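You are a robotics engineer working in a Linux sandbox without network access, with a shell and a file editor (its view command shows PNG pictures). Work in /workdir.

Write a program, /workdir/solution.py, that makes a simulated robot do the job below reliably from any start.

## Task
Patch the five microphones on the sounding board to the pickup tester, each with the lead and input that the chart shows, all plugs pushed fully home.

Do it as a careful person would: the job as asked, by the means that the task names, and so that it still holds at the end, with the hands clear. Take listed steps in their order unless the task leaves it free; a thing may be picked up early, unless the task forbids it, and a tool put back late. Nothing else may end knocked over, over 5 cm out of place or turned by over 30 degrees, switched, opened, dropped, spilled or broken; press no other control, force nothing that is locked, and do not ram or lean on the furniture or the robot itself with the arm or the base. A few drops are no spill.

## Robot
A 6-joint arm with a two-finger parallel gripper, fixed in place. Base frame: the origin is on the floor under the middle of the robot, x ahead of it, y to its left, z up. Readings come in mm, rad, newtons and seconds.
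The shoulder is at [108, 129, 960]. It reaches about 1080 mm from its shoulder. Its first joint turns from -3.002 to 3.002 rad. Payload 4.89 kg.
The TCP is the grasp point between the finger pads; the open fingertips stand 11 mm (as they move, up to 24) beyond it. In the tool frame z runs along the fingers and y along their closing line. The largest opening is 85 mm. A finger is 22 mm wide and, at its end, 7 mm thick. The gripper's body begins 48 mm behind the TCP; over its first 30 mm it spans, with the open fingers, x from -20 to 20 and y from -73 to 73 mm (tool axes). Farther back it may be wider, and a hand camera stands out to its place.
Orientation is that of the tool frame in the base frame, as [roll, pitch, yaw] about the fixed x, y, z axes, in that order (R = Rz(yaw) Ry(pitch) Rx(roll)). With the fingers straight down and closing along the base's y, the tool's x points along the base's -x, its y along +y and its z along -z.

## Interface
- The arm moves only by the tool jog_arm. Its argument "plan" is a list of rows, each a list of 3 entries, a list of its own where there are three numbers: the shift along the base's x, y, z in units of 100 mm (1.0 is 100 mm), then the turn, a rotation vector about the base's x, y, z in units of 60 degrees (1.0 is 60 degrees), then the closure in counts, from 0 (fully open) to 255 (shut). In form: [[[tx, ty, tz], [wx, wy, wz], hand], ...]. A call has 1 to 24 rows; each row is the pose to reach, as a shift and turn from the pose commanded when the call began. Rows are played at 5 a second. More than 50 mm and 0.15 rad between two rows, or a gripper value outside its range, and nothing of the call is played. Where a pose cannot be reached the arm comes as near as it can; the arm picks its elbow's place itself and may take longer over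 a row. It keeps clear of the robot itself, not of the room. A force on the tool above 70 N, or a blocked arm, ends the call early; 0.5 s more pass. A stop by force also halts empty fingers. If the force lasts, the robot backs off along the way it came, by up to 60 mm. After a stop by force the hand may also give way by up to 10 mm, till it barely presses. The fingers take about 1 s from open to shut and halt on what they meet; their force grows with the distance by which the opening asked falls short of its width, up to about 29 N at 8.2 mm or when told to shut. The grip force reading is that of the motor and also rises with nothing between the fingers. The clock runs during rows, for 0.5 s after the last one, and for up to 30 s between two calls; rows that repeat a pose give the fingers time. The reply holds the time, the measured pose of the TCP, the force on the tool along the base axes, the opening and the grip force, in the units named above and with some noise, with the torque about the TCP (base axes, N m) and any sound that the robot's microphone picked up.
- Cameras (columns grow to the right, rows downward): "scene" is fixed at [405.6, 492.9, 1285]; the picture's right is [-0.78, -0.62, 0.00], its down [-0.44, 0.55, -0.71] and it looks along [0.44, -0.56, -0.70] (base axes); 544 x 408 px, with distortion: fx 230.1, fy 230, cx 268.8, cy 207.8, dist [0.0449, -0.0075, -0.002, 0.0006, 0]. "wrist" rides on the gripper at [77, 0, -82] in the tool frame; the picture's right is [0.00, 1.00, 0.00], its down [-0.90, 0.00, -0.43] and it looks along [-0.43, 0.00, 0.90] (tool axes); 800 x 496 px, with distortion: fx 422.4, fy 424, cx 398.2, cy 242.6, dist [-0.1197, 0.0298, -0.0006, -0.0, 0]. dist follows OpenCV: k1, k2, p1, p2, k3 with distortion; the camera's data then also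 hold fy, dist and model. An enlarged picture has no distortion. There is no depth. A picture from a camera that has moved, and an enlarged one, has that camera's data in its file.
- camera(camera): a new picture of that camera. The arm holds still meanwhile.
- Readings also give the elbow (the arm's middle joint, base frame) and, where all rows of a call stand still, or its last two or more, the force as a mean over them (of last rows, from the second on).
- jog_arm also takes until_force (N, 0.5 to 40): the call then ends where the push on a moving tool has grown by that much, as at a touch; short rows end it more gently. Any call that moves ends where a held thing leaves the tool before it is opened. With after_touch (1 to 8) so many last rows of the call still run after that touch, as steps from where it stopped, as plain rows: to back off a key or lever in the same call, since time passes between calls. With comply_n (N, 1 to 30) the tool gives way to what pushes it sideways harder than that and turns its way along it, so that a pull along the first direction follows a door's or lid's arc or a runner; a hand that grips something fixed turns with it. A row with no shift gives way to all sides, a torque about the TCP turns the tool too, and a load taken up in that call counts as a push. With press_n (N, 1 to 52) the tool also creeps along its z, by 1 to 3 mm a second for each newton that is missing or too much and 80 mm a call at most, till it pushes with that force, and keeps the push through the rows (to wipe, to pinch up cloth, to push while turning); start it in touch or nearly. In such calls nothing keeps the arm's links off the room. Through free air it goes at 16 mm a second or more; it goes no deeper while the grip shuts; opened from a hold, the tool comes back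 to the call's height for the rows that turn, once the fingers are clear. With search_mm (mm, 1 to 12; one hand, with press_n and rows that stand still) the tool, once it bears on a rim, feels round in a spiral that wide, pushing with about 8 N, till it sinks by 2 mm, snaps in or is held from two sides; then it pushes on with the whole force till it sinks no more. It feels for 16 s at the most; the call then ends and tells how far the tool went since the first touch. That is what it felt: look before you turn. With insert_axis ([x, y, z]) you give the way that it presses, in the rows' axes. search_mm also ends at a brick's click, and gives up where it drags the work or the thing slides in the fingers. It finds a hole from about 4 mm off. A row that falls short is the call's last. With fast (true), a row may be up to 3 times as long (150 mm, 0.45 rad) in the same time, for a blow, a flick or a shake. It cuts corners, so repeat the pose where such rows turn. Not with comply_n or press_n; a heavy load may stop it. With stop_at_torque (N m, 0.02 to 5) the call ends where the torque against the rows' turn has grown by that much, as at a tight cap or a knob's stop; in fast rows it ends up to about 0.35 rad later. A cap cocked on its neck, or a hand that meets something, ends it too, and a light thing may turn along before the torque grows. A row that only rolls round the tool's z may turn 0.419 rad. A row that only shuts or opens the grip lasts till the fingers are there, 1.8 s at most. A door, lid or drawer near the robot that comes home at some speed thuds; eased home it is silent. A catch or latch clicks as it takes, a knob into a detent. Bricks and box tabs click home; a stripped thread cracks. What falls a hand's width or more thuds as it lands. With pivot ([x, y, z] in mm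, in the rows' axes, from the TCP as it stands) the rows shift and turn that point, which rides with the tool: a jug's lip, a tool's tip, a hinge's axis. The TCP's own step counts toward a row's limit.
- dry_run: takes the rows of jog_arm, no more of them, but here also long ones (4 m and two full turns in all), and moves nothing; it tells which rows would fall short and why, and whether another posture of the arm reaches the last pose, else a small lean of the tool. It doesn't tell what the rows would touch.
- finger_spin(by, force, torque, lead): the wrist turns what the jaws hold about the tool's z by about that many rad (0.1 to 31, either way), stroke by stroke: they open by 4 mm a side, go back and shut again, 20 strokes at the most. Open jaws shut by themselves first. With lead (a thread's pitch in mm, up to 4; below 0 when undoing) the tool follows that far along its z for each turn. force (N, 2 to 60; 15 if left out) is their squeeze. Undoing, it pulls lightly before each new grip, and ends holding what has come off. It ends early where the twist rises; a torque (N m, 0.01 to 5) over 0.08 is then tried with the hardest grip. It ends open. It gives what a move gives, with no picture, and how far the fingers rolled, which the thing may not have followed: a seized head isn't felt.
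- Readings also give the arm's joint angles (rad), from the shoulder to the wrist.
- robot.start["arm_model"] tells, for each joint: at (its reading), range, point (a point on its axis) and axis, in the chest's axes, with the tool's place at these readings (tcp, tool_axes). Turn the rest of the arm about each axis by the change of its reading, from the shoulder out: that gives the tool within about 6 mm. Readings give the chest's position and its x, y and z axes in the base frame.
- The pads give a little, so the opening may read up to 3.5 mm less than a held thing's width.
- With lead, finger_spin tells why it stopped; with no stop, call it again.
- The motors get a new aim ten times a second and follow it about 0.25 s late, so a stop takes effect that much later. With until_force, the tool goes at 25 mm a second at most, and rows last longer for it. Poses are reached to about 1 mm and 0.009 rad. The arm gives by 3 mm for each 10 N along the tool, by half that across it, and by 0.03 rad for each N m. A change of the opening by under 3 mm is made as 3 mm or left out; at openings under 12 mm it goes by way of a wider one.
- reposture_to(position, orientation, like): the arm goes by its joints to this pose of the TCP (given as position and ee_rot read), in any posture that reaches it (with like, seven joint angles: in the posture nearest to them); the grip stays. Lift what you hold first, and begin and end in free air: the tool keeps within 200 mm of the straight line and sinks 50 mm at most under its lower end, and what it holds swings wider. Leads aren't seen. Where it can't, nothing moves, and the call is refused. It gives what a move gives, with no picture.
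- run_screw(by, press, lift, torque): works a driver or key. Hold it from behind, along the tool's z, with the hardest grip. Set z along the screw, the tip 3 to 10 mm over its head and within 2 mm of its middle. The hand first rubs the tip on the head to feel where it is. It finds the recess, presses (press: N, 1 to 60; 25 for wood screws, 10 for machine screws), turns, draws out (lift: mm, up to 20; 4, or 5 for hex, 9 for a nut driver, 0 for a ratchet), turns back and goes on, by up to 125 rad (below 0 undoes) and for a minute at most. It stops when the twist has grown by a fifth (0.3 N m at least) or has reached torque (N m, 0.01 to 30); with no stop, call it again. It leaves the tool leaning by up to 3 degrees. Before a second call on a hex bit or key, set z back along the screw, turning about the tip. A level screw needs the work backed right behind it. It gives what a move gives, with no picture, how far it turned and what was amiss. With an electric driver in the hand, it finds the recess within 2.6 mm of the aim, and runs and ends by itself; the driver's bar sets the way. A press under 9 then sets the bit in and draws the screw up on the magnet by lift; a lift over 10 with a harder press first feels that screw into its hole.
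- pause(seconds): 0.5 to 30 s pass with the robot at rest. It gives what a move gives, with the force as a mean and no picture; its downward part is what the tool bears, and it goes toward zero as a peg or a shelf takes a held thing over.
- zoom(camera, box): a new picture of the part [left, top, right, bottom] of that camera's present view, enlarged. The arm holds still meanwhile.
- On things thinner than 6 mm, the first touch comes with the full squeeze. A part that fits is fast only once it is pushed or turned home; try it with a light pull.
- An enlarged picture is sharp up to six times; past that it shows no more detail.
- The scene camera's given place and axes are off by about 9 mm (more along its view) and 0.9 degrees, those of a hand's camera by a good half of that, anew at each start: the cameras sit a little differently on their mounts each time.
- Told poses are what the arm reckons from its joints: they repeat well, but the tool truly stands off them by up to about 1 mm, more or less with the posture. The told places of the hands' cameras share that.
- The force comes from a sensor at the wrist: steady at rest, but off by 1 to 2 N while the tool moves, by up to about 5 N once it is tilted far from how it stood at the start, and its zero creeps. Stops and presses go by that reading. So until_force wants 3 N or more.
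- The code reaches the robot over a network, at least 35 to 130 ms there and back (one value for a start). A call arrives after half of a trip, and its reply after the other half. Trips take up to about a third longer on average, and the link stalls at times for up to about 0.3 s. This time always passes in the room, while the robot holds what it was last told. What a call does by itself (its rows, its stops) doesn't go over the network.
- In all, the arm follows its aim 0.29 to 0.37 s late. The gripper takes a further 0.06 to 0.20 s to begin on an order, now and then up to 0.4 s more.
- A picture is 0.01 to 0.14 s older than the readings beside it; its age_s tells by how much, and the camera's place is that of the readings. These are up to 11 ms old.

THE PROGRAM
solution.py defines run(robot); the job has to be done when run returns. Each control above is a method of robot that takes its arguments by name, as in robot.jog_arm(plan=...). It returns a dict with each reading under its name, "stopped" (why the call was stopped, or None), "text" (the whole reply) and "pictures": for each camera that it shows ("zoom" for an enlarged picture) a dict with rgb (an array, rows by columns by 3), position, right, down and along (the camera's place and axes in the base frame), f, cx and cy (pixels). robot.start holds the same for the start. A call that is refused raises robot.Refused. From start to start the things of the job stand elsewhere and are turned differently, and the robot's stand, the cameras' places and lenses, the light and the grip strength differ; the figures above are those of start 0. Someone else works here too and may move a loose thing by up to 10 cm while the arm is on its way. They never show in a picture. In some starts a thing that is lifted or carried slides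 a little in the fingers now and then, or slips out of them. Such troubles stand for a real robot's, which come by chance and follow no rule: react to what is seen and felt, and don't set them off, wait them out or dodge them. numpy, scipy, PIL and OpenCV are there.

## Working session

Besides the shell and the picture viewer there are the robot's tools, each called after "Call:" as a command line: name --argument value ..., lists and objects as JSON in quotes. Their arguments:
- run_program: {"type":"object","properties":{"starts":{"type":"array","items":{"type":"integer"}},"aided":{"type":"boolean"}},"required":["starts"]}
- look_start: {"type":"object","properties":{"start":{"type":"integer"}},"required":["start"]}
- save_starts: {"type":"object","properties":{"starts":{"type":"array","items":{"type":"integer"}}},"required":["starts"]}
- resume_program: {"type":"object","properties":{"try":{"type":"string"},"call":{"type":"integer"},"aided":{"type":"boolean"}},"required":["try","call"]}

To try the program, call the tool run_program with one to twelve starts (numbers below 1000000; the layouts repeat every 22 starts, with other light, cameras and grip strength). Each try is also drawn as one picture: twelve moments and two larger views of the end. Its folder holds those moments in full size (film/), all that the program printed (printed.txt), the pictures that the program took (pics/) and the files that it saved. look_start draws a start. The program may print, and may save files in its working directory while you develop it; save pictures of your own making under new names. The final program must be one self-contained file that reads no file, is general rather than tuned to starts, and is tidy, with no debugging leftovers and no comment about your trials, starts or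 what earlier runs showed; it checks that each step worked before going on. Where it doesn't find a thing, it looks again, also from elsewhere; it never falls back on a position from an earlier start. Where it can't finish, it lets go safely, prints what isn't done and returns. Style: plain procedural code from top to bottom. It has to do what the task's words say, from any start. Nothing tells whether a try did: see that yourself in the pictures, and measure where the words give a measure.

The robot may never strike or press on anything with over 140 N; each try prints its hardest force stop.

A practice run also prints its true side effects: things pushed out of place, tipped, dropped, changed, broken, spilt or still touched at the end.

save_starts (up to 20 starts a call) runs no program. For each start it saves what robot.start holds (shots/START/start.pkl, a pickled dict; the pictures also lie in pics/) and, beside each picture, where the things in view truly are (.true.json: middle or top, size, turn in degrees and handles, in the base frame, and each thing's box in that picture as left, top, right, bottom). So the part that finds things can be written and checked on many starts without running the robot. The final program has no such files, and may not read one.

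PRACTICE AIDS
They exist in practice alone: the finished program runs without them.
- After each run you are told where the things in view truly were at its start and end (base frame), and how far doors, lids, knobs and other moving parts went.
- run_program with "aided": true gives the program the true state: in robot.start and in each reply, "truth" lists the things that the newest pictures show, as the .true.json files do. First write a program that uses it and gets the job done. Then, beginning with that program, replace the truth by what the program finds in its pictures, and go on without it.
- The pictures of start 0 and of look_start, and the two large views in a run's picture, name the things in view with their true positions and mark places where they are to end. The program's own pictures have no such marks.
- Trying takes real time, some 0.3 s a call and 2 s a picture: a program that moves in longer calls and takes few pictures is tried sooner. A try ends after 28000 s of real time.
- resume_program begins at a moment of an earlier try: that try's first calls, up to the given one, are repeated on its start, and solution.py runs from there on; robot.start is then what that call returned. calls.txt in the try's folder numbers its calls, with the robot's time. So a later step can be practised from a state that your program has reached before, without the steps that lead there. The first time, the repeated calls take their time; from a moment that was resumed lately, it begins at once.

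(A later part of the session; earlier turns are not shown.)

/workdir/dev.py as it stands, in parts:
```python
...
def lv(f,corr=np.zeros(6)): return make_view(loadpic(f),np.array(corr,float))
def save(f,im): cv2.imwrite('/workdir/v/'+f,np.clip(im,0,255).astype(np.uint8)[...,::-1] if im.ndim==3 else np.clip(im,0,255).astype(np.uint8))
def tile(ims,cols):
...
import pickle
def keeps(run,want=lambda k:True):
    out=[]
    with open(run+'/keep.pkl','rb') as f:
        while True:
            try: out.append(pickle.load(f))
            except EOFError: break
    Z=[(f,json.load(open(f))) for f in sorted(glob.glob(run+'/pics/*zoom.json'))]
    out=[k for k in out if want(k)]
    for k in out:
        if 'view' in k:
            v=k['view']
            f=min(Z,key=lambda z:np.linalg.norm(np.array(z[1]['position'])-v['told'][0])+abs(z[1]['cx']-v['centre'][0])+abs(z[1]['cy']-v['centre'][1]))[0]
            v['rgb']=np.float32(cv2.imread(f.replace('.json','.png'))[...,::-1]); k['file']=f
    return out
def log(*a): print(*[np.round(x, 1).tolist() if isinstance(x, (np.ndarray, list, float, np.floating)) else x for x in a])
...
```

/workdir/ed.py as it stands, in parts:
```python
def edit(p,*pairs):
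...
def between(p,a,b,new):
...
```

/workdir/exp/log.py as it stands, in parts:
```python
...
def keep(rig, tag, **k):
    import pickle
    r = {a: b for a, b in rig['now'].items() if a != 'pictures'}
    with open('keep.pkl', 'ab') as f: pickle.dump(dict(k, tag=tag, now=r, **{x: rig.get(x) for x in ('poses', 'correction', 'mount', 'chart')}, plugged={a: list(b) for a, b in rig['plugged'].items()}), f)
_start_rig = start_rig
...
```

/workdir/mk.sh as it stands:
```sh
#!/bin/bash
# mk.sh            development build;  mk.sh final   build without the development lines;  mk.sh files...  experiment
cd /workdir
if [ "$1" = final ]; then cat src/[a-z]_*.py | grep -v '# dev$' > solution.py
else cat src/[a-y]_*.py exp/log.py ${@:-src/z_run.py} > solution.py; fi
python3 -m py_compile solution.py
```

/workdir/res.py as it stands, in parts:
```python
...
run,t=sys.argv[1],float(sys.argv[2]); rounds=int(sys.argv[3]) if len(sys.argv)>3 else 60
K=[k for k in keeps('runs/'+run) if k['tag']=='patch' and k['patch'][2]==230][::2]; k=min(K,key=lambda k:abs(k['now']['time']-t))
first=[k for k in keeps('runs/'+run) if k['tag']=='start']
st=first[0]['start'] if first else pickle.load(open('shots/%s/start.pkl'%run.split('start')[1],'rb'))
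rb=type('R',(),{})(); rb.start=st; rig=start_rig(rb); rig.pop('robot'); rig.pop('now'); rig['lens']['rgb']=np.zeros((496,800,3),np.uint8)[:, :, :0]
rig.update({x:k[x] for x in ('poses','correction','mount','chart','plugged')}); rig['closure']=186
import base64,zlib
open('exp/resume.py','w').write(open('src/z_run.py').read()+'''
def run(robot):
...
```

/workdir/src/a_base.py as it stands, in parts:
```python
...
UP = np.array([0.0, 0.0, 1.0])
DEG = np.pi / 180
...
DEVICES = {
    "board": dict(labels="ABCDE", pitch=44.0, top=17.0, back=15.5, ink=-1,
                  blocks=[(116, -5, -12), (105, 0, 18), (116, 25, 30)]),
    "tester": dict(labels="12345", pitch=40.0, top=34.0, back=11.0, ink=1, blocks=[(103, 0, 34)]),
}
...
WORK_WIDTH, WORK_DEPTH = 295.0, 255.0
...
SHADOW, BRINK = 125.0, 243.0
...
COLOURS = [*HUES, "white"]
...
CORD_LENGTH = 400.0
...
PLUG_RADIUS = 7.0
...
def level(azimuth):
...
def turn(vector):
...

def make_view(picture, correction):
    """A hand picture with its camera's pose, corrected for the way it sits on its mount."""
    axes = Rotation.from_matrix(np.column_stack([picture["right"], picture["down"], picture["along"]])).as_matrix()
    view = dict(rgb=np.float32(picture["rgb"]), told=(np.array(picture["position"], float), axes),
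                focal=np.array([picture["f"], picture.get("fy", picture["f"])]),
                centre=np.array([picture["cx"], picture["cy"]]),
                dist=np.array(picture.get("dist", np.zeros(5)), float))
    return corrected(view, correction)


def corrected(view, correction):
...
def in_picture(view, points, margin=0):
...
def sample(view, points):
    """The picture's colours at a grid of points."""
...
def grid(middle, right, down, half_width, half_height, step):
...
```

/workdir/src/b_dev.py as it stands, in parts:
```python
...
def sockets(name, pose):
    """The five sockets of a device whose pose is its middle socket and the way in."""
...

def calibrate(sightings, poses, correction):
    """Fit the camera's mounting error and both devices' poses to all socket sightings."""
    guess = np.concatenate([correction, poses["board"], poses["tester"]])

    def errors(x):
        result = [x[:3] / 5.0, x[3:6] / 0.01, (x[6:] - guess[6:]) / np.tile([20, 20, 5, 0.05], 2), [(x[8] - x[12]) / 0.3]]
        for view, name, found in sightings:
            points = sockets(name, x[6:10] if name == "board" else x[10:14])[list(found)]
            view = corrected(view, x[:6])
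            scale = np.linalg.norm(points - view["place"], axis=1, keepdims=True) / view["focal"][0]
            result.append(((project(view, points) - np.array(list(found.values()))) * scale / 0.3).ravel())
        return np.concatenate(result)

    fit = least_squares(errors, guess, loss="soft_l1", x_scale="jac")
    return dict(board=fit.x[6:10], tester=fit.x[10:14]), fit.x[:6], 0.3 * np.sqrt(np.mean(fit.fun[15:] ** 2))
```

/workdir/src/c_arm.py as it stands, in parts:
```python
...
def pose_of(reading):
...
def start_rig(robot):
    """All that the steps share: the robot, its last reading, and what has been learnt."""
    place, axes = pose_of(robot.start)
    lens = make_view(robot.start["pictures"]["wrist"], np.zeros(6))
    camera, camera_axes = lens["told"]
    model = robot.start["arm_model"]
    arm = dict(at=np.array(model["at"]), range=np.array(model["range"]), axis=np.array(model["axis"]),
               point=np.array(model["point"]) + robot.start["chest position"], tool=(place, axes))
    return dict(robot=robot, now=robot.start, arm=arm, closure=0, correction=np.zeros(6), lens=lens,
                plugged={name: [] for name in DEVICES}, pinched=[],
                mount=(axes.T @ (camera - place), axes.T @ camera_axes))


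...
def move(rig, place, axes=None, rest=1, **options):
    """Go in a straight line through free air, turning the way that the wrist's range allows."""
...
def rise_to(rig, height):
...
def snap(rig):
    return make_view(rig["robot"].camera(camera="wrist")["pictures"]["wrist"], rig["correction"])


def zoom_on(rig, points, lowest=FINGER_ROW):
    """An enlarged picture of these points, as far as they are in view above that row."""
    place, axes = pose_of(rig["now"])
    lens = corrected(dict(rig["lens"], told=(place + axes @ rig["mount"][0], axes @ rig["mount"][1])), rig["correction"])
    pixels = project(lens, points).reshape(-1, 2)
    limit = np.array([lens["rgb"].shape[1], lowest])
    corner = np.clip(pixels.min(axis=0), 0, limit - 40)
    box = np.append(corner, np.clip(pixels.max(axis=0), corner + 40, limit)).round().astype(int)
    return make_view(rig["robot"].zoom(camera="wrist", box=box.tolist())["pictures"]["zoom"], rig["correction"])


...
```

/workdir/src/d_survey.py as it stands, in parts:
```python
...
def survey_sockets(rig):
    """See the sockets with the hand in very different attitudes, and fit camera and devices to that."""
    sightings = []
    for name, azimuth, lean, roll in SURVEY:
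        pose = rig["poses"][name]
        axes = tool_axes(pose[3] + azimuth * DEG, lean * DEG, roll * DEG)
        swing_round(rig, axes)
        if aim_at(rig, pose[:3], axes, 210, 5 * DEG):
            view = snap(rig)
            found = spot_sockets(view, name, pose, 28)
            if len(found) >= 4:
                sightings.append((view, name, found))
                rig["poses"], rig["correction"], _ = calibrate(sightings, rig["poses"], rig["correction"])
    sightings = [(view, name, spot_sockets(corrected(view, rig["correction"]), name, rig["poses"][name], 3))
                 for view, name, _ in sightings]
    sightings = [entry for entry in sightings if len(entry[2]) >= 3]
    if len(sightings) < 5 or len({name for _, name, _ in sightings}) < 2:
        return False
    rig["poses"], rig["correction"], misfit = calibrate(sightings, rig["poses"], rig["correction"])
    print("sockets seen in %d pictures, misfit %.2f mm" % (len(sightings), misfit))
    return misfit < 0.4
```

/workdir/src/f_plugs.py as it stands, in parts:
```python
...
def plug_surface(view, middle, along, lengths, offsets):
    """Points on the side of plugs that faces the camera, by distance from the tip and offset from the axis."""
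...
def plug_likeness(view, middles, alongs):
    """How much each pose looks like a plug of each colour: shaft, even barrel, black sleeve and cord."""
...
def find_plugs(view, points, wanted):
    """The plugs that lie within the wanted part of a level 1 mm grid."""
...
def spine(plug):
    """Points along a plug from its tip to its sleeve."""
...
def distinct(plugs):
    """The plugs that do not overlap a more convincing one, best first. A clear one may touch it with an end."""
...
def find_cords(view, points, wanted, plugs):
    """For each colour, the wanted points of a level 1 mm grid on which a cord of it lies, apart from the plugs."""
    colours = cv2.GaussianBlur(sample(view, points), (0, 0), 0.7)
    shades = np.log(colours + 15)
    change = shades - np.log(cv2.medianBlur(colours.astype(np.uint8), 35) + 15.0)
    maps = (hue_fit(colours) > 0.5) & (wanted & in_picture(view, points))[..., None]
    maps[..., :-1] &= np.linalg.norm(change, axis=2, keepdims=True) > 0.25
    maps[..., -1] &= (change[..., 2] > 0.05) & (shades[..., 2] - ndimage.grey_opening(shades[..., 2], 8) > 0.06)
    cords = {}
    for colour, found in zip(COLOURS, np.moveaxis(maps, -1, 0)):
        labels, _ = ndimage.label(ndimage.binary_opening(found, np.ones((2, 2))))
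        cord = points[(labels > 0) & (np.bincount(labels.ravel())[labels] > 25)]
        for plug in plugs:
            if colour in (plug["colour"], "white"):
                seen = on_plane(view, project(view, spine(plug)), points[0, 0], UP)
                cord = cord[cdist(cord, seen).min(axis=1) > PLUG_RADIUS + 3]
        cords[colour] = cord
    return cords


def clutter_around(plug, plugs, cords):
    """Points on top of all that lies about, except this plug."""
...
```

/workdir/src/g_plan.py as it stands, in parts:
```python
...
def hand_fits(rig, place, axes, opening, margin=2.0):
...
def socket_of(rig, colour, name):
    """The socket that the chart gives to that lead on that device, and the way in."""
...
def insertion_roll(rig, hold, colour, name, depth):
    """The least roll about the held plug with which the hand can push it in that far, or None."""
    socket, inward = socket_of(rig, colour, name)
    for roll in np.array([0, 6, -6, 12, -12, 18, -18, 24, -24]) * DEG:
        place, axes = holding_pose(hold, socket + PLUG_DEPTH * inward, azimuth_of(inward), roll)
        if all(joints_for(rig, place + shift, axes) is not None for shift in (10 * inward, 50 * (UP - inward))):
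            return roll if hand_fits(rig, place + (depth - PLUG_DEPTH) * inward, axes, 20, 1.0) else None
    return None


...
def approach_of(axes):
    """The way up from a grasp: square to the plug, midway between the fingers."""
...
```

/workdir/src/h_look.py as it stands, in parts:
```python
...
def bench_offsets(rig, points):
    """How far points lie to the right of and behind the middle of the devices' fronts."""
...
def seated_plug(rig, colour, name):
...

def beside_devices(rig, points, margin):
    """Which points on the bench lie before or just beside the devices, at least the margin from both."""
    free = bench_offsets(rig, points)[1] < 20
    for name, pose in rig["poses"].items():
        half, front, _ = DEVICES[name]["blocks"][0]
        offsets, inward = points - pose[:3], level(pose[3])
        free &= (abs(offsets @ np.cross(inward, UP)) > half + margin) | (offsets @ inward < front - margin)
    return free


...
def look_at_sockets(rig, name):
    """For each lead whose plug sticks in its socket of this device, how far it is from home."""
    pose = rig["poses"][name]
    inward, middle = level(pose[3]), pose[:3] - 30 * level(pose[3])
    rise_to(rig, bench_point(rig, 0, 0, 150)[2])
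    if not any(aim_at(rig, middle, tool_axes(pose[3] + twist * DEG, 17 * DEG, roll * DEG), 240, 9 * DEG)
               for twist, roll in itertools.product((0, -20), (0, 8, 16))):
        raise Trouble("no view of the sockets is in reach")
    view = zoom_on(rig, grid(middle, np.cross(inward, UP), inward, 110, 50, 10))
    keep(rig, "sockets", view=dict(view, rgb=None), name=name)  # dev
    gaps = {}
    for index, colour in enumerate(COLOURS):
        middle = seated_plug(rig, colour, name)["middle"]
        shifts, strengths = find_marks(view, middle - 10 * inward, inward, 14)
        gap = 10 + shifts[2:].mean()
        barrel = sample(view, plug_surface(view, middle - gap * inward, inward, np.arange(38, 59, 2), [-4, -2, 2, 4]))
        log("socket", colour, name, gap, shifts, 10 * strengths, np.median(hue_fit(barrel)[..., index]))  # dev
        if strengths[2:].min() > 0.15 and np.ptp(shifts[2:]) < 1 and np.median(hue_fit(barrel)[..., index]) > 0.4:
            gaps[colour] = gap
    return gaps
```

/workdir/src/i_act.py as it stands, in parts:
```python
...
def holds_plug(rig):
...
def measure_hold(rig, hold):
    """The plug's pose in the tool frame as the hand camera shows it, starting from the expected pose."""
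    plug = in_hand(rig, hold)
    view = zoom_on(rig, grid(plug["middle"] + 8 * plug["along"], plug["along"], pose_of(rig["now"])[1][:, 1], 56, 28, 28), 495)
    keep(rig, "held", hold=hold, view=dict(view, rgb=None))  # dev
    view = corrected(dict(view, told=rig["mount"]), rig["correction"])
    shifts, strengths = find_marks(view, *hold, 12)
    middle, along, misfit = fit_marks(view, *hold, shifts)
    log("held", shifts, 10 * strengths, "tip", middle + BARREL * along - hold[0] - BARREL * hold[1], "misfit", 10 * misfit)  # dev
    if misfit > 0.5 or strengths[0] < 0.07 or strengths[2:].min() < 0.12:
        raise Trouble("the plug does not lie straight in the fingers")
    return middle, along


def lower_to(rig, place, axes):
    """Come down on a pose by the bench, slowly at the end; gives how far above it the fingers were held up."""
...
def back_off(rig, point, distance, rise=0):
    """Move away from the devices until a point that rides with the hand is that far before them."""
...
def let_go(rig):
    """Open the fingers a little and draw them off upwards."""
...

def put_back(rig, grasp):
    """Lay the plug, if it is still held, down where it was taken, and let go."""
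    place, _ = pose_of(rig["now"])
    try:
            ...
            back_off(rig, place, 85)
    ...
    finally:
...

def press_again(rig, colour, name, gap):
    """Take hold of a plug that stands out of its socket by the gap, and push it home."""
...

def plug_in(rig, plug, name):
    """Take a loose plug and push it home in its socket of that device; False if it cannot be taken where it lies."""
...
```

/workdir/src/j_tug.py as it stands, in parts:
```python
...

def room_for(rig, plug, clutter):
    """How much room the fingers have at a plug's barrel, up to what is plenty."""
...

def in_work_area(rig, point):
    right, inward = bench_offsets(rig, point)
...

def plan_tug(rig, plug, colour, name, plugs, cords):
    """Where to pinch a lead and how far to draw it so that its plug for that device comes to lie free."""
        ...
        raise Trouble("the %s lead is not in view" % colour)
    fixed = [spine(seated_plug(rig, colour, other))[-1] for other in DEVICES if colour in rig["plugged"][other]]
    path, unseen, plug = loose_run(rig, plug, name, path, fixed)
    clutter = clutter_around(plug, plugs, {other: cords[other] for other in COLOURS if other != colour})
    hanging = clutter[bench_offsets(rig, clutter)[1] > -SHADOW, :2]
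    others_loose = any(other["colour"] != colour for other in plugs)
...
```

```bash
cd /workdir && cat ed.py && python3 - <<'EOF'
from ed import *
edit('src/a_base.py',
 ('''def make_view(picture, correction):
    """A hand picture with its camera's pose, corrected for the way it sits on its mount."""''',
  '''def make_view(picture, correction, gains=1.0):
    """A hand picture with its camera's pose, corrected for the way it sits on its mount and for its colour cast."""'''),
 ('''    view = dict(rgb=np.float32(picture["rgb"]), told=''','''    view = dict(rgb=np.float32(picture["rgb"] * gains).clip(0, 255), told='''))
edit('src/b_dev.py',
 ('''def calibrate(''','''def white_balance(views, pose):
    """Gains for red, green and blue that make the microphones' labels white."""
    device, inward = DEVICES["board"], level(pose[3])
    labels = [grid(socket + device["top"] * UP + device["back"] * inward, np.cross(inward, UP), inward, 10, 10, 1.0)
              for socket in sockets("board", pose)]
    colours = np.vstack([sample(view, label)[in_picture(view, label)] for view in views for label in labels])
    colours = colours[(colours.max(axis=1) > 90) & (colours.max(axis=1) < 240)]
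    white = np.median(colours / colours.max(axis=1, keepdims=True), axis=0) if len(colours) > 100 else np.ones(3)
    return white.max() / white


def calibrate('''))
edit('src/c_arm.py',
 ('closure=0, correction=np.zeros(6), lens=lens,','closure=0, correction=np.zeros(6), gains=1.0, lens=lens,'),
 ('["pictures"]["wrist"], rig["correction"])','["pictures"]["wrist"], rig["correction"], rig["gains"])'),
 ('''    return make_view(rig["robot"].zoom(camera="wrist", box=box.tolist())["pictures"]["zoom"], rig["correction"])''',
  '''    picture = rig["robot"].zoom(camera="wrist", box=box.tolist())["pictures"]["zoom"]
    return make_view(picture, rig["correction"], rig["gains"])'''))
edit('src/d_survey.py',
 ('''    return misfit < 0.4
''','''    if misfit > 0.4:
        return False
    views = [corrected(view, rig["correction"]) for view, name, _ in sightings if name == "board"]
    rig["gains"] = white_balance(views, rig["poses"]["board"])
    log("gains", 100 * rig["gains"])  # dev
    return True
'''),
 ('and fit camera and devices to that."""','and fit camera and devices to that; True if it fits."""'))
edit('src/g_plan.py',
 ('''    socket, inward = socket_of(rig, colour, name)
    for roll in''','''    socket, inward = socket_of(rig, colour, name)
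    rig = dict(rig, plugged={**rig["plugged"], name: set(rig["plugged"][name]) - {colour}})
    for roll in'''))
edit('src/h_look.py',
 ('''        gap = 10 + shifts[2:].mean()
''','''        gap = 10 + np.median(shifts[1:])
        agreeing = np.sum((abs(10 + shifts - gap) < 0.7)[1:] & (strengths[1:] > 0.2))
'''),
 ('if strengths[2:].min() > 0.15 and np.ptp(shifts[2:]) < 1 and np.median','if agreeing >= 2 and np.median'))
edit('src/i_act.py',
 ('if misfit > 0.5 or strengths[0] < 0.07 or strengths[2:].min() < 0.12:',
  'if misfit > (0.4 if abs(shifts).max() < 6 else 0.15) or strengths[0] < 0.07 or strengths[2:].min() < 0.15:'))
EOF
sed -i "s/for x in ('poses', 'correction', 'mount', 'chart')/for x in ('poses', 'correction', 'mount', 'chart', 'gains')/" exp/log.py
python3 - <<'EOF'
s=open('/workdir/dev.py').read()
s=s.replace("[...,::-1]); k['file']=f","[...,::-1]*(1.0 if k.get('gains') is None else k['gains'])).clip(0,255); k['file']=f")
open('/workdir/dev.py','w').write(s)
s=open('/workdir/res.py').read()
s=s.replace("rig['closure']=186","rig['closure']=186; rig['gains']=1.0 if k.get('gains') is None else k['gains']")
s=s.replace("K=[k for k in keeps('runs/'+run) if k['tag']=='patch' and k['patch'][2]==230][::2]","K=keeps('runs/'+run,lambda k:k['tag']=='patch' and k['patch'][2]==230,False)[::2]").replace("first=[k for k in keeps('runs/'+run) if k['tag']=='start']","first=keeps('runs/'+run,lambda k:k['tag']=='start')")
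open('/workdir/res.py','w').write(s)
s=open('/workdir/dev.py').read()
s=s.replace("want=lambda k:True):","want=lambda k:True,pics=True):").replace("if 'view' in k:","if pics and 'view' in k:")
open('/workdir/dev.py','w').write(s)
EOF
cat > t30.py <<'EOF'
from dev import *
import sys
for run in sys.argv[1:]:
    K=keeps('runs/'+run,lambda k:k['tag']=='patch' and k['now']['time']<62); k=K[0]
    fs=sorted(glob.glob('runs/'+run+'/pics/*wrist.png'))
    V=[lv(f,k['correction']) for f in fs[1:11]]
    V=[v for v in V if np.linalg.norm(v['place']-k['poses']['board'][:3])<230]
    g=white_balance(V,k['poses']['board']); out=[]
    for gg in (1.0,g):
      P=[]
      for k in K[:2]:
        m,a,hl,hw=k['patch']; pts=grid(m,a,np.cross(a,UP),hl,hw,1.0)
        P+=find_plugs(dict(k['view'],rgb=np.float32(k['view']['rgb']*gg).clip(0,255)),pts,beside_devices(k,pts,0))
      out.append(' '.join('%s%d'%(p['colour'][0],100*p['score']) for p in sorted(distinct([p for p in P if p['score']>0.25]),key=lambda p:p['colour'])))
    print(run,len(V),g,out[0],'|',out[1],flush=True)
EOF
python3 t30.py $(cd runs; ls -d 025* 016_start2 016_start7 016_start21 022_start6 022_start13 022_start15)
```

```text
def edit(p,*pairs):
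    s=open(p).read()
    for a,b in pairs:
        assert a in s,(p,a)
        s=s.replace(a,b)
    open(p,'w').write(s)
def between(p,a,b,new):
    s=open(p).read(); i=s.index(a); j=s.index(b,i) if b else len(s); open(p,'w').write(s[:i]+new+s[j:])
016_start2 4 [1.06 1.   1.06] b55 b54 g52 g51 r50 r49 w51 w49 y53 y53 | b56 b54 g52 g51 r51 r50 w52 w49 w27 y54 y53
016_start21 4 [1.   1.04 1.14] b56 b54 g54 g53 r56 r51 r25 w58 w53 y54 y53 | b56 b54 g54 g53 r55 r51 r25 w57 w54 w29 y54 y52
016_start7 3 [1.   1.05 1.17] b54 b52 g52 g52 r53 r52 w55 w54 y54 y53 | b54 b53 g52 g52 r52 r52 w55 w52 w26 y53 y53
022_start13 4 [1.   1.06 1.15] b55 b54 g54 g49 r53 r52 w56 w48 w28 y54 y49 | b56 b53 g54 g48 r53 r50 r25 w56 w46 w26 y53 y47
022_start15 4 [1.   1.02 1.05] b58 b52 g56 g54 r56 r52 r25 w60 w36 y55 y43 | b58 b52 g56 g53 r56 r51 r25 w61 y55 y42
022_start6 4 [1.   1.07 1.13] b55 b53 g53 g51 r53 r53 w52 w49 y56 y51 | b55 b53 g54 g50 r53 r52 w52 w47 y56 y49
025_start112 4 [1.09 1.04 1.  ] b55 b54 g56 g55 r57 r55 r26 w61 w47 w28 y57 y50 | b56 b54 g57 g55 r57 r56 r29 w62 w46 w31 y57 y49
025_start117 3 [1.04 1.   1.01] b55 b52 g50 g50 r52 r52 w57 w49 w30 w29 w28 w28 w26 y55 y50 | b55 b52 g50 g50 r53 r53 w57 w49 w32 w28 w27 w27 w27 w27 w26 y55 y49
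025_start118 4 [1.04 1.02 1.  ] b55 b53 g52 g48 r53 r51 w58 w42 y55 y49 | b56 b52 g52 g48 r53 r52 w59 w42 y56 y49
025_start119 4 [1.   1.18 1.31] b56 b56 g55 g53 r55 r55 w31 w25 y51 y48 | b57 b56 g56 g54 r55 r55 w59 w47 y56 y55
025_start121 3 [1.   1.01 1.03] b55 b53 g54 g53 r53 r52 r26 w58 w44 y56 y46 | b54 b53 g54 g53 r53 r52 r26 w58 w44 y56 y45
025_start122 4 [1.03 1.04 1.  ] b56 b53 g58 g50 r57 r52 w54 w49 w29 y55 y55 | b56 b53 g58 g51 r57 r52 w54 w49 w29 w25 y55 y55
025_start123 4 [1.   1.01 1.04] b55 b51 g53 g52 r54 r51 w57 w47 y54 y46 | b55 b51 g53 g52 r54 r50 w57 w46 y54 y46
025_start125 4 [1.02 1.   1.  ] b55 b53 g56 g55 r55 r54 r25 w56 w50 y55 y55 | b56 b53 g57 g55 r55 r55 r25 w56 w50 y55 y55
025_start126 4 [1.   1.03 1.11] b57 b56 g58 g56 r57 r56 r26 w61 w53 y56 y54 | b57 b55 g57 g56 r57 r56 r27 w61 w51 y56 y54
025_start127 4 [1.   1.01 1.06] b59 b57 g57 g55 r57 r56 w57 w50 y56 y56 | b58 b57 g57 g55 r57 r56 w57 w49 y56 y56
025_start128 3 [1.03 1.02 1.  ] b51 b48 g49 g49 r54 r47 w53 w47 w27 y54 y48 | b52 b48 g50 g49 r54 r47 w53 w47 w27 y55 y48
025_start130 4 [1.   1.04 1.12] b57 b57 g56 g56 r55 r53 w58 w51 y57 y56 | b57 b57 g56 g56 r55 r53 w58 w52 y57 y56
```

```bash
cd /workdir && cat > t31.py <<'EOF'
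from dev import *
import sys
ims=[]
for run,g in (('022_start15',[1,1.02,1.05]),('025_start118',1),('025_start121',1),('025_start117',1)):
    k=keeps('runs/'+run,lambda k:k['tag']=='patch' and k['now']['time']<62)[1]
    m,a,hl,hw=k['patch']; pts=grid(m,a,np.cross(a,UP),hl,hw,1.0)
    P=find_plugs(k['view'],pts,beside_devices(k,pts,0))
    p=max([p for p in P if p['colour']=='white' and bench_offsets(k,p['middle'])[0]>100],key=lambda p:p['score'])
    for gg in (1.0,np.array(g)):
        v=dict(k['view'],rgb=np.float32(k['view']['rgb']*gg).clip(0,255))
        print(run,plug_likeness(v,p['middle'][None],p['along'][None]))
        print(np.median(sample(v,plug_surface(v,p['middle'],p['along'],[37,42,47,52,58],[-10,-8,-6,-4,0,4,6,8,10])),axis=0).round().astype(int).tolist())
    ims.append(sample(v,grid(p['middle'],p['along'],np.cross(p['along'],UP),60,30,0.2)))
save('a.png',tile(ims,2))
EOF
python3 t31.py
```

```text
022_start15 [[0.   0.   0.   0.   0.36]]
[[252, 247, 223], [242, 238, 219], [255, 255, 253], [255, 255, 255], [255, 255, 255], [255, 255, 254], [233, 227, 216], [159, 149, 124], [168, 158, 132]]
022_start15 [[0.   0.   0.   0.   0.31]]
[[252, 252, 234], [242, 243, 230], [255, 255, 255], [255, 255, 255], [255, 255, 255], [255, 255, 255], [233, 231, 226], [159, 152, 130], [168, 162, 139]]
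025_start118 [[0.   0.   0.   0.   0.42]]
[[195, 203, 196], [203, 209, 206], [240, 240, 243], [240, 239, 243], [240, 240, 243], [199, 205, 210], [158, 159, 156], [88, 85, 77], [93, 90, 83]]
025_start118 [[0.   0.   0.   0.   0.42]]
[[195, 203, 196], [203, 209, 206], [240, 240, 243], [240, 239, 243], [240, 240, 243], [199, 205, 210], [158, 159, 156], [88, 85, 77], [93, 90, 83]]
025_start121 [[0.   0.   0.   0.   0.45]]
[[205, 206, 190], [200, 202, 188], [255, 255, 254], [255, 255, 255], [255, 254, 255], [242, 243, 242], [191, 190, 179], [106, 101, 88], [113, 109, 94]]
025_start121 [[0.   0.   0.   0.   0.45]]
[[205, 206, 190], [200, 202, 188], [255, 255, 254], [255, 255, 255], [255, 254, 255], [242, 243, 242], [191, 190, 179], [106, 101, 88], [113, 109, 94]]
025_start117 [[0.  0.  0.  0.  0.5]]
[[189, 197, 179], [181, 188, 175], [254, 255, 255], [255, 253, 254], [255, 255, 255], [222, 233, 233], [173, 180, 174], [110, 113, 98], [121, 122, 106]]
025_start117 [[0.  0.  0.  0.  0.5]]
[[189, 197, 179], [181, 188, 175], [254, 255, 255], [255, 253, 254], [255, 255, 255], [222, 233, 233], [173, 180, 174], [110, 113, 98], [121, 122, 106]]
```

View /workdir/v/a.png

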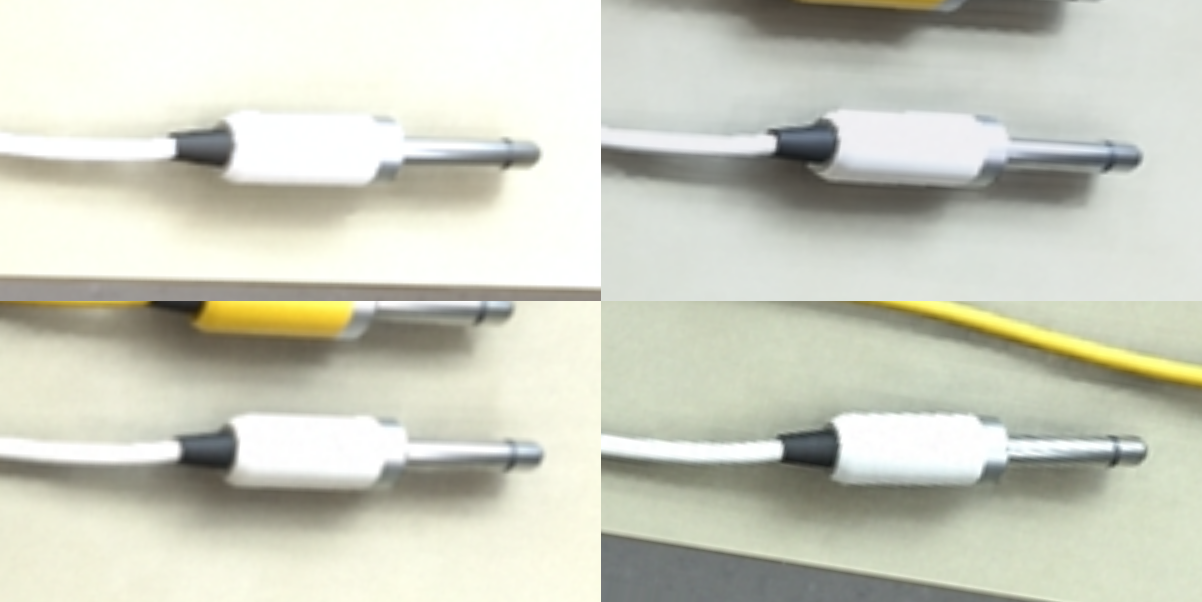

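```bash
cd /workdir && python3 - <<'EOF'
from ed import *
edit('src/a_base.py',('.clip(0, 255), told=','.clip(0, 280), told='))
edit('dev.py',(".clip(0,255); k['file']",".clip(0,280); k['file']"))
edit('src/f_plugs.py',('cv2.medianBlur(colours.astype(np.uint8), 35)','cv2.medianBlur(colours.clip(0, 255).astype(np.uint8), 35)'))
edit('src/h_look.py',
('''def beside_devices(''','''def fixed_ends(rig, colour):
    """Where the cord of a lead leaves those of its plugs that are in their sockets."""
    return [spine(seated_plug(rig, colour, name))[-1] for name in DEVICES if colour in rig["plugged"][name]]


def room_for(rig, plug, clutter):
    """How much room a lying plug has, up to what is plenty: for the fingers, and from the cords that hang near the devices."""
    top = spine(plug)[7:15] + PLUG_RADIUS * UP
    right, inward = bench_offsets(rig, top)
    hanging = clutter[bench_offsets(rig, clutter)[1] > -SHADOW]
    return min(-inward.max() - 35, inward.min() + WORK_DEPTH - 45, WORK_WIDTH - 25 - abs(right).max(),
               cdist(top, clutter).min(initial=99) - 5, cdist(spine(plug)[:, :2], hanging[:, :2]).min(initial=99) - 5, 15)


def beside_devices('''))
between('src/j_tug.py','def room_for(','def in_work_area','')
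edit('src/j_tug.py',
('''    fixed = [spine(seated_plug(rig, colour, other))[-1] for other in DEVICES if colour in rig["plugged"][other]]
''','''    fixed = fixed_ends(rig, colour)
'''),
('''def plan_tug(rig, plug, colour, name, plugs, cords):''','''def plan_tug(rig, plug, colour, name, plugs, cords):'''))
between('src/i_act.py','def put_back(','def press_again(','''def resting_pose(rig, plug, grasp, clutter):
    """The tool's pose for laying a plug down again: near where it was taken, and as free of the other leads as can be."""
    poses = []
    for x, y, angle in itertools.product(range(-80, 81, 16), range(-80, 81, 16), np.arange(-60, 61, 30) * DEG):
        spin = turn(angle * UP)
        laid = dict(middle=plug["middle"] + [x, y, 0], along=spin @ plug["along"])
        if all(np.linalg.norm(spine(laid)[-1] - end) < CORD_LENGTH - 20 for end in fixed_ends(rig, plug["colour"])):
            worth = room_for(rig, laid, clutter[::5]) - np.hypot(x, y) / 12 - 6 * abs(angle)
            poses.append((worth, laid["middle"] + spin @ (grasp["place"] - plug["middle"]), spin @ grasp["axes"]))
    for _, place, axes in sorted(poses, key=lambda entry: -entry[0])[:40]:
        if all(hand_fits(rig, place + rise * approach_of(axes), axes, 23) for rise in (0, 55)):
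            log("rest", bench_offsets(rig, place), _)  # dev
            return place, axes
    return grasp["place"], grasp["axes"]


def put_down(rig, plug, grasp, clutter):
    """Lay the plug, if it is still held, down on the bench, and let go."""
    try:
        if holds_plug(rig) and pose_of(rig["now"])[0][2] > grasp["place"][2] + 15:
            place, axes = resting_pose(rig, plug, grasp, clutter)
            back_off(rig, pose_of(rig["now"])[0], 85)
            rise_to(rig, place[2] + 55)
            move(rig, place + 55 * approach_of(axes), axes, rest=0, until_force=15)
            lower_to(rig, place, axes)
    finally:
        let_go(rig)


''')
edit('src/i_act.py',
('def plug_in(rig, plug, name):','def plug_in(rig, plug, name, other_leads):'),
('put_back(rig, grasp)','put_down(rig, plug, grasp, other_leads)'))
edit('src/j_tug.py',
('''def plan_tug(rig, plug, colour, name, plugs, cords):''','''def leads_beside(plug, colour, plugs, cords):
    """Points on top of all that lies about, except this plug and the cord of that colour."""
    return clutter_around(plug, plugs, {other: cords[other] for other in COLOURS if other != colour})


def plan_tug(rig, plug, colour, name, plugs, cords):'''),
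('''    clutter = clutter_around(plug, plugs, {other: cords[other] for other in COLOURS if other != colour})
    hanging''','''    clutter = leads_beside(plug, colour, plugs, cords)
    hanging'''))
edit('src/z_run.py',('plug_in(rig, plug, name):','plug_in(rig, plug, name, leads_beside(plug, colour, plugs, cords)):'))
EOF
python3 res.py 025_start118 328 12
```

```text
['166', '328.6', 's', 'jog_arm']
```

Call:
resume_program --try "025_start118" --call 166

```text
start 118: the program ran to its end; ended at 739 s after 204 calls; force stops 0; side effects: none; picture: runs/026_start118/film.png
truly, at the start (base frame, mm): red patch lead middle [697.0, 362.0, 743.0]; red jack plug middle [530.0, 194.0, 747.0], turned -49.0 degrees; red jack plug middle [865.0, 528.0, 747.0], turned -49.0 degrees; white patch lead middle [752.0, 314.0, 743.0]; white jack plug middle [591.0, 141.0, 747.0], turned -47.0 degrees; white jack plug middle [915.0, 485.0, 747.0], turned -47.0 degrees; green patch lead middle [603.0, 407.0, 743.0]; green jack plug middle [447.0, 229.0, 747.0], turned -46.0 degrees; green jack plug middle [760.0, 583.0, 747.0], turned -45.0 degrees; yellow patch lead middle [716.0, 337.0, 743.0]; yellow jack plug middle [550.0, 169.0, 747.0], turned -49.0 degrees; yellow jack plug middle [884.0, 504.0, 747.0], turned -49.0 degrees; blue patch lead middle [664.0, 397.0, 743.0]; blue jack plug middle [505.0, 222.0, 747.0], turned -47.0 degrees; blue jack plug middle [825.0, 571.0, 747.0], turned -46.0 degrees; patch chart middle [457.0, 683.0, 873.0], turned 61.0 degrees
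truly, at the end (base frame, mm): red patch lead middle [614.0, 348.0, 769.0]; red jack plug middle [435.0, 304.0, 786.0], turned 51.0 degrees; red jack plug middle [659.0, 529.0, 786.0], turned 45.0 degrees; white patch lead middle [630.0, 333.0, 765.0]; white jack plug middle [466.0, 335.0, 786.0], turned -152.0 degrees; white jack plug middle [631.0, 500.0, 786.0], turned 45.0 degrees; green patch lead middle [675.0, 435.0, 767.0]; green jack plug middle [497.0, 366.0, 786.0], turned -144.0 degrees; green jack plug middle [744.0, 613.0, 786.0], turned -135.0 degrees; yellow patch lead middle [691.0, 393.0, 762.0]; yellow jack plug middle [528.0, 397.0, 786.0], turned 3.0 degrees; yellow jack plug middle [688.0, 557.0, 786.0], turned -139.0 degrees; blue patch lead middle [683.0, 415.0, 762.0]; blue jack plug middle [559.0, 428.0, 786.0], turned 45.0 degrees; blue jack plug middle [716.0, 585.0, 786.0], turned -132.0 degrees; piezo ring middle [890.0, 715.0, 747.0], turned 45.0 degrees
trying again: the plug does not lie straight in the fingers
blue lead is in the board
red lead is in the board
red lead is in the tester
yellow lead is in the tester
yellow lead is in the board
white lead is in the board
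white lead is in the tester
True []
```

```bash
cd /workdir && grep -v '^socket\|push\|^hides' runs/026_start118/log.txt | head -20 | cut -c1-150; ./mk.sh; cat sm.py
```

```text
seen b(-101,-91) w(-215,-231) y(-225,-182) r(-221,-151) r(229,-152) y(226,-184) w(237,-218)
== blue board 0 330.1
grasp (0, 10, 0, 49) 20.0 3.7
down 0.4 [1.1, 0.0, 0.8]
width 13.5
held [4.1, 5.8, 7.5, 6.4] [1.1, 6.3, 7.4, 0.2] tip [0.2, -0.7, -10.6] misfit 3.9
rest [-156.0, -112.7] 10.2
down 0.1 [0.6, 0.0, 0.2]
TROUBLE the plug does not lie straight in the fingers
seen w(-215,-231) y(-226,-182) r(-220,-151) b(-156,-104) r(228,-152) y(223,-187) w(236,-217)
== blue board 1 375.9
grasp (0, 10, 0, 49) 50.0 3.7
down 0.3 [0.7, -0.9, 0.2]
width 13.5
held [0.1, -0.1, -0.4, -0.6] [4.2, 7.6, 9.1, 9.3] tip [-0.1, 0.0, -0.0] misfit 0.3
enter 0 0 5.9 1.4
seen w(-215,-231) y(-226,-182) r(-220,-151) r(229,-152) y(223,-187)
== red board 0 425.7
grasp (0, 0, -5, 52) 20.0 3.4
down -0.2 [-0.2, -0.8, 0.1]
# sm.py prefix : one line per try, from its log
import sys,glob,re
for d in sorted(glob.glob('runs/%s_*'%sys.argv[1]),key=lambda d:int(d.split('start')[1])):
    out=[]
    for l in open(d+'/log.txt'):
        w=l.split()
        if l.startswith('=='): out.append(' %s%s'%(w[1][0],w[2][0].upper()))
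        elif l.startswith('TROUBLE'): out.append('!(%s)'%' '.join(w[1:])[4:34])
        elif l.startswith('tug'): out.append('+tug')
        elif l.startswith('enter') and (w[1],w[2])!=('0','0'): out.append('+aim')
        elif l.startswith('grasp') and float(w[-1])<1.5: out.append('~')
        elif l.startswith('socket red '): out.append('|')
    print(d[5:],''.join(out))
```

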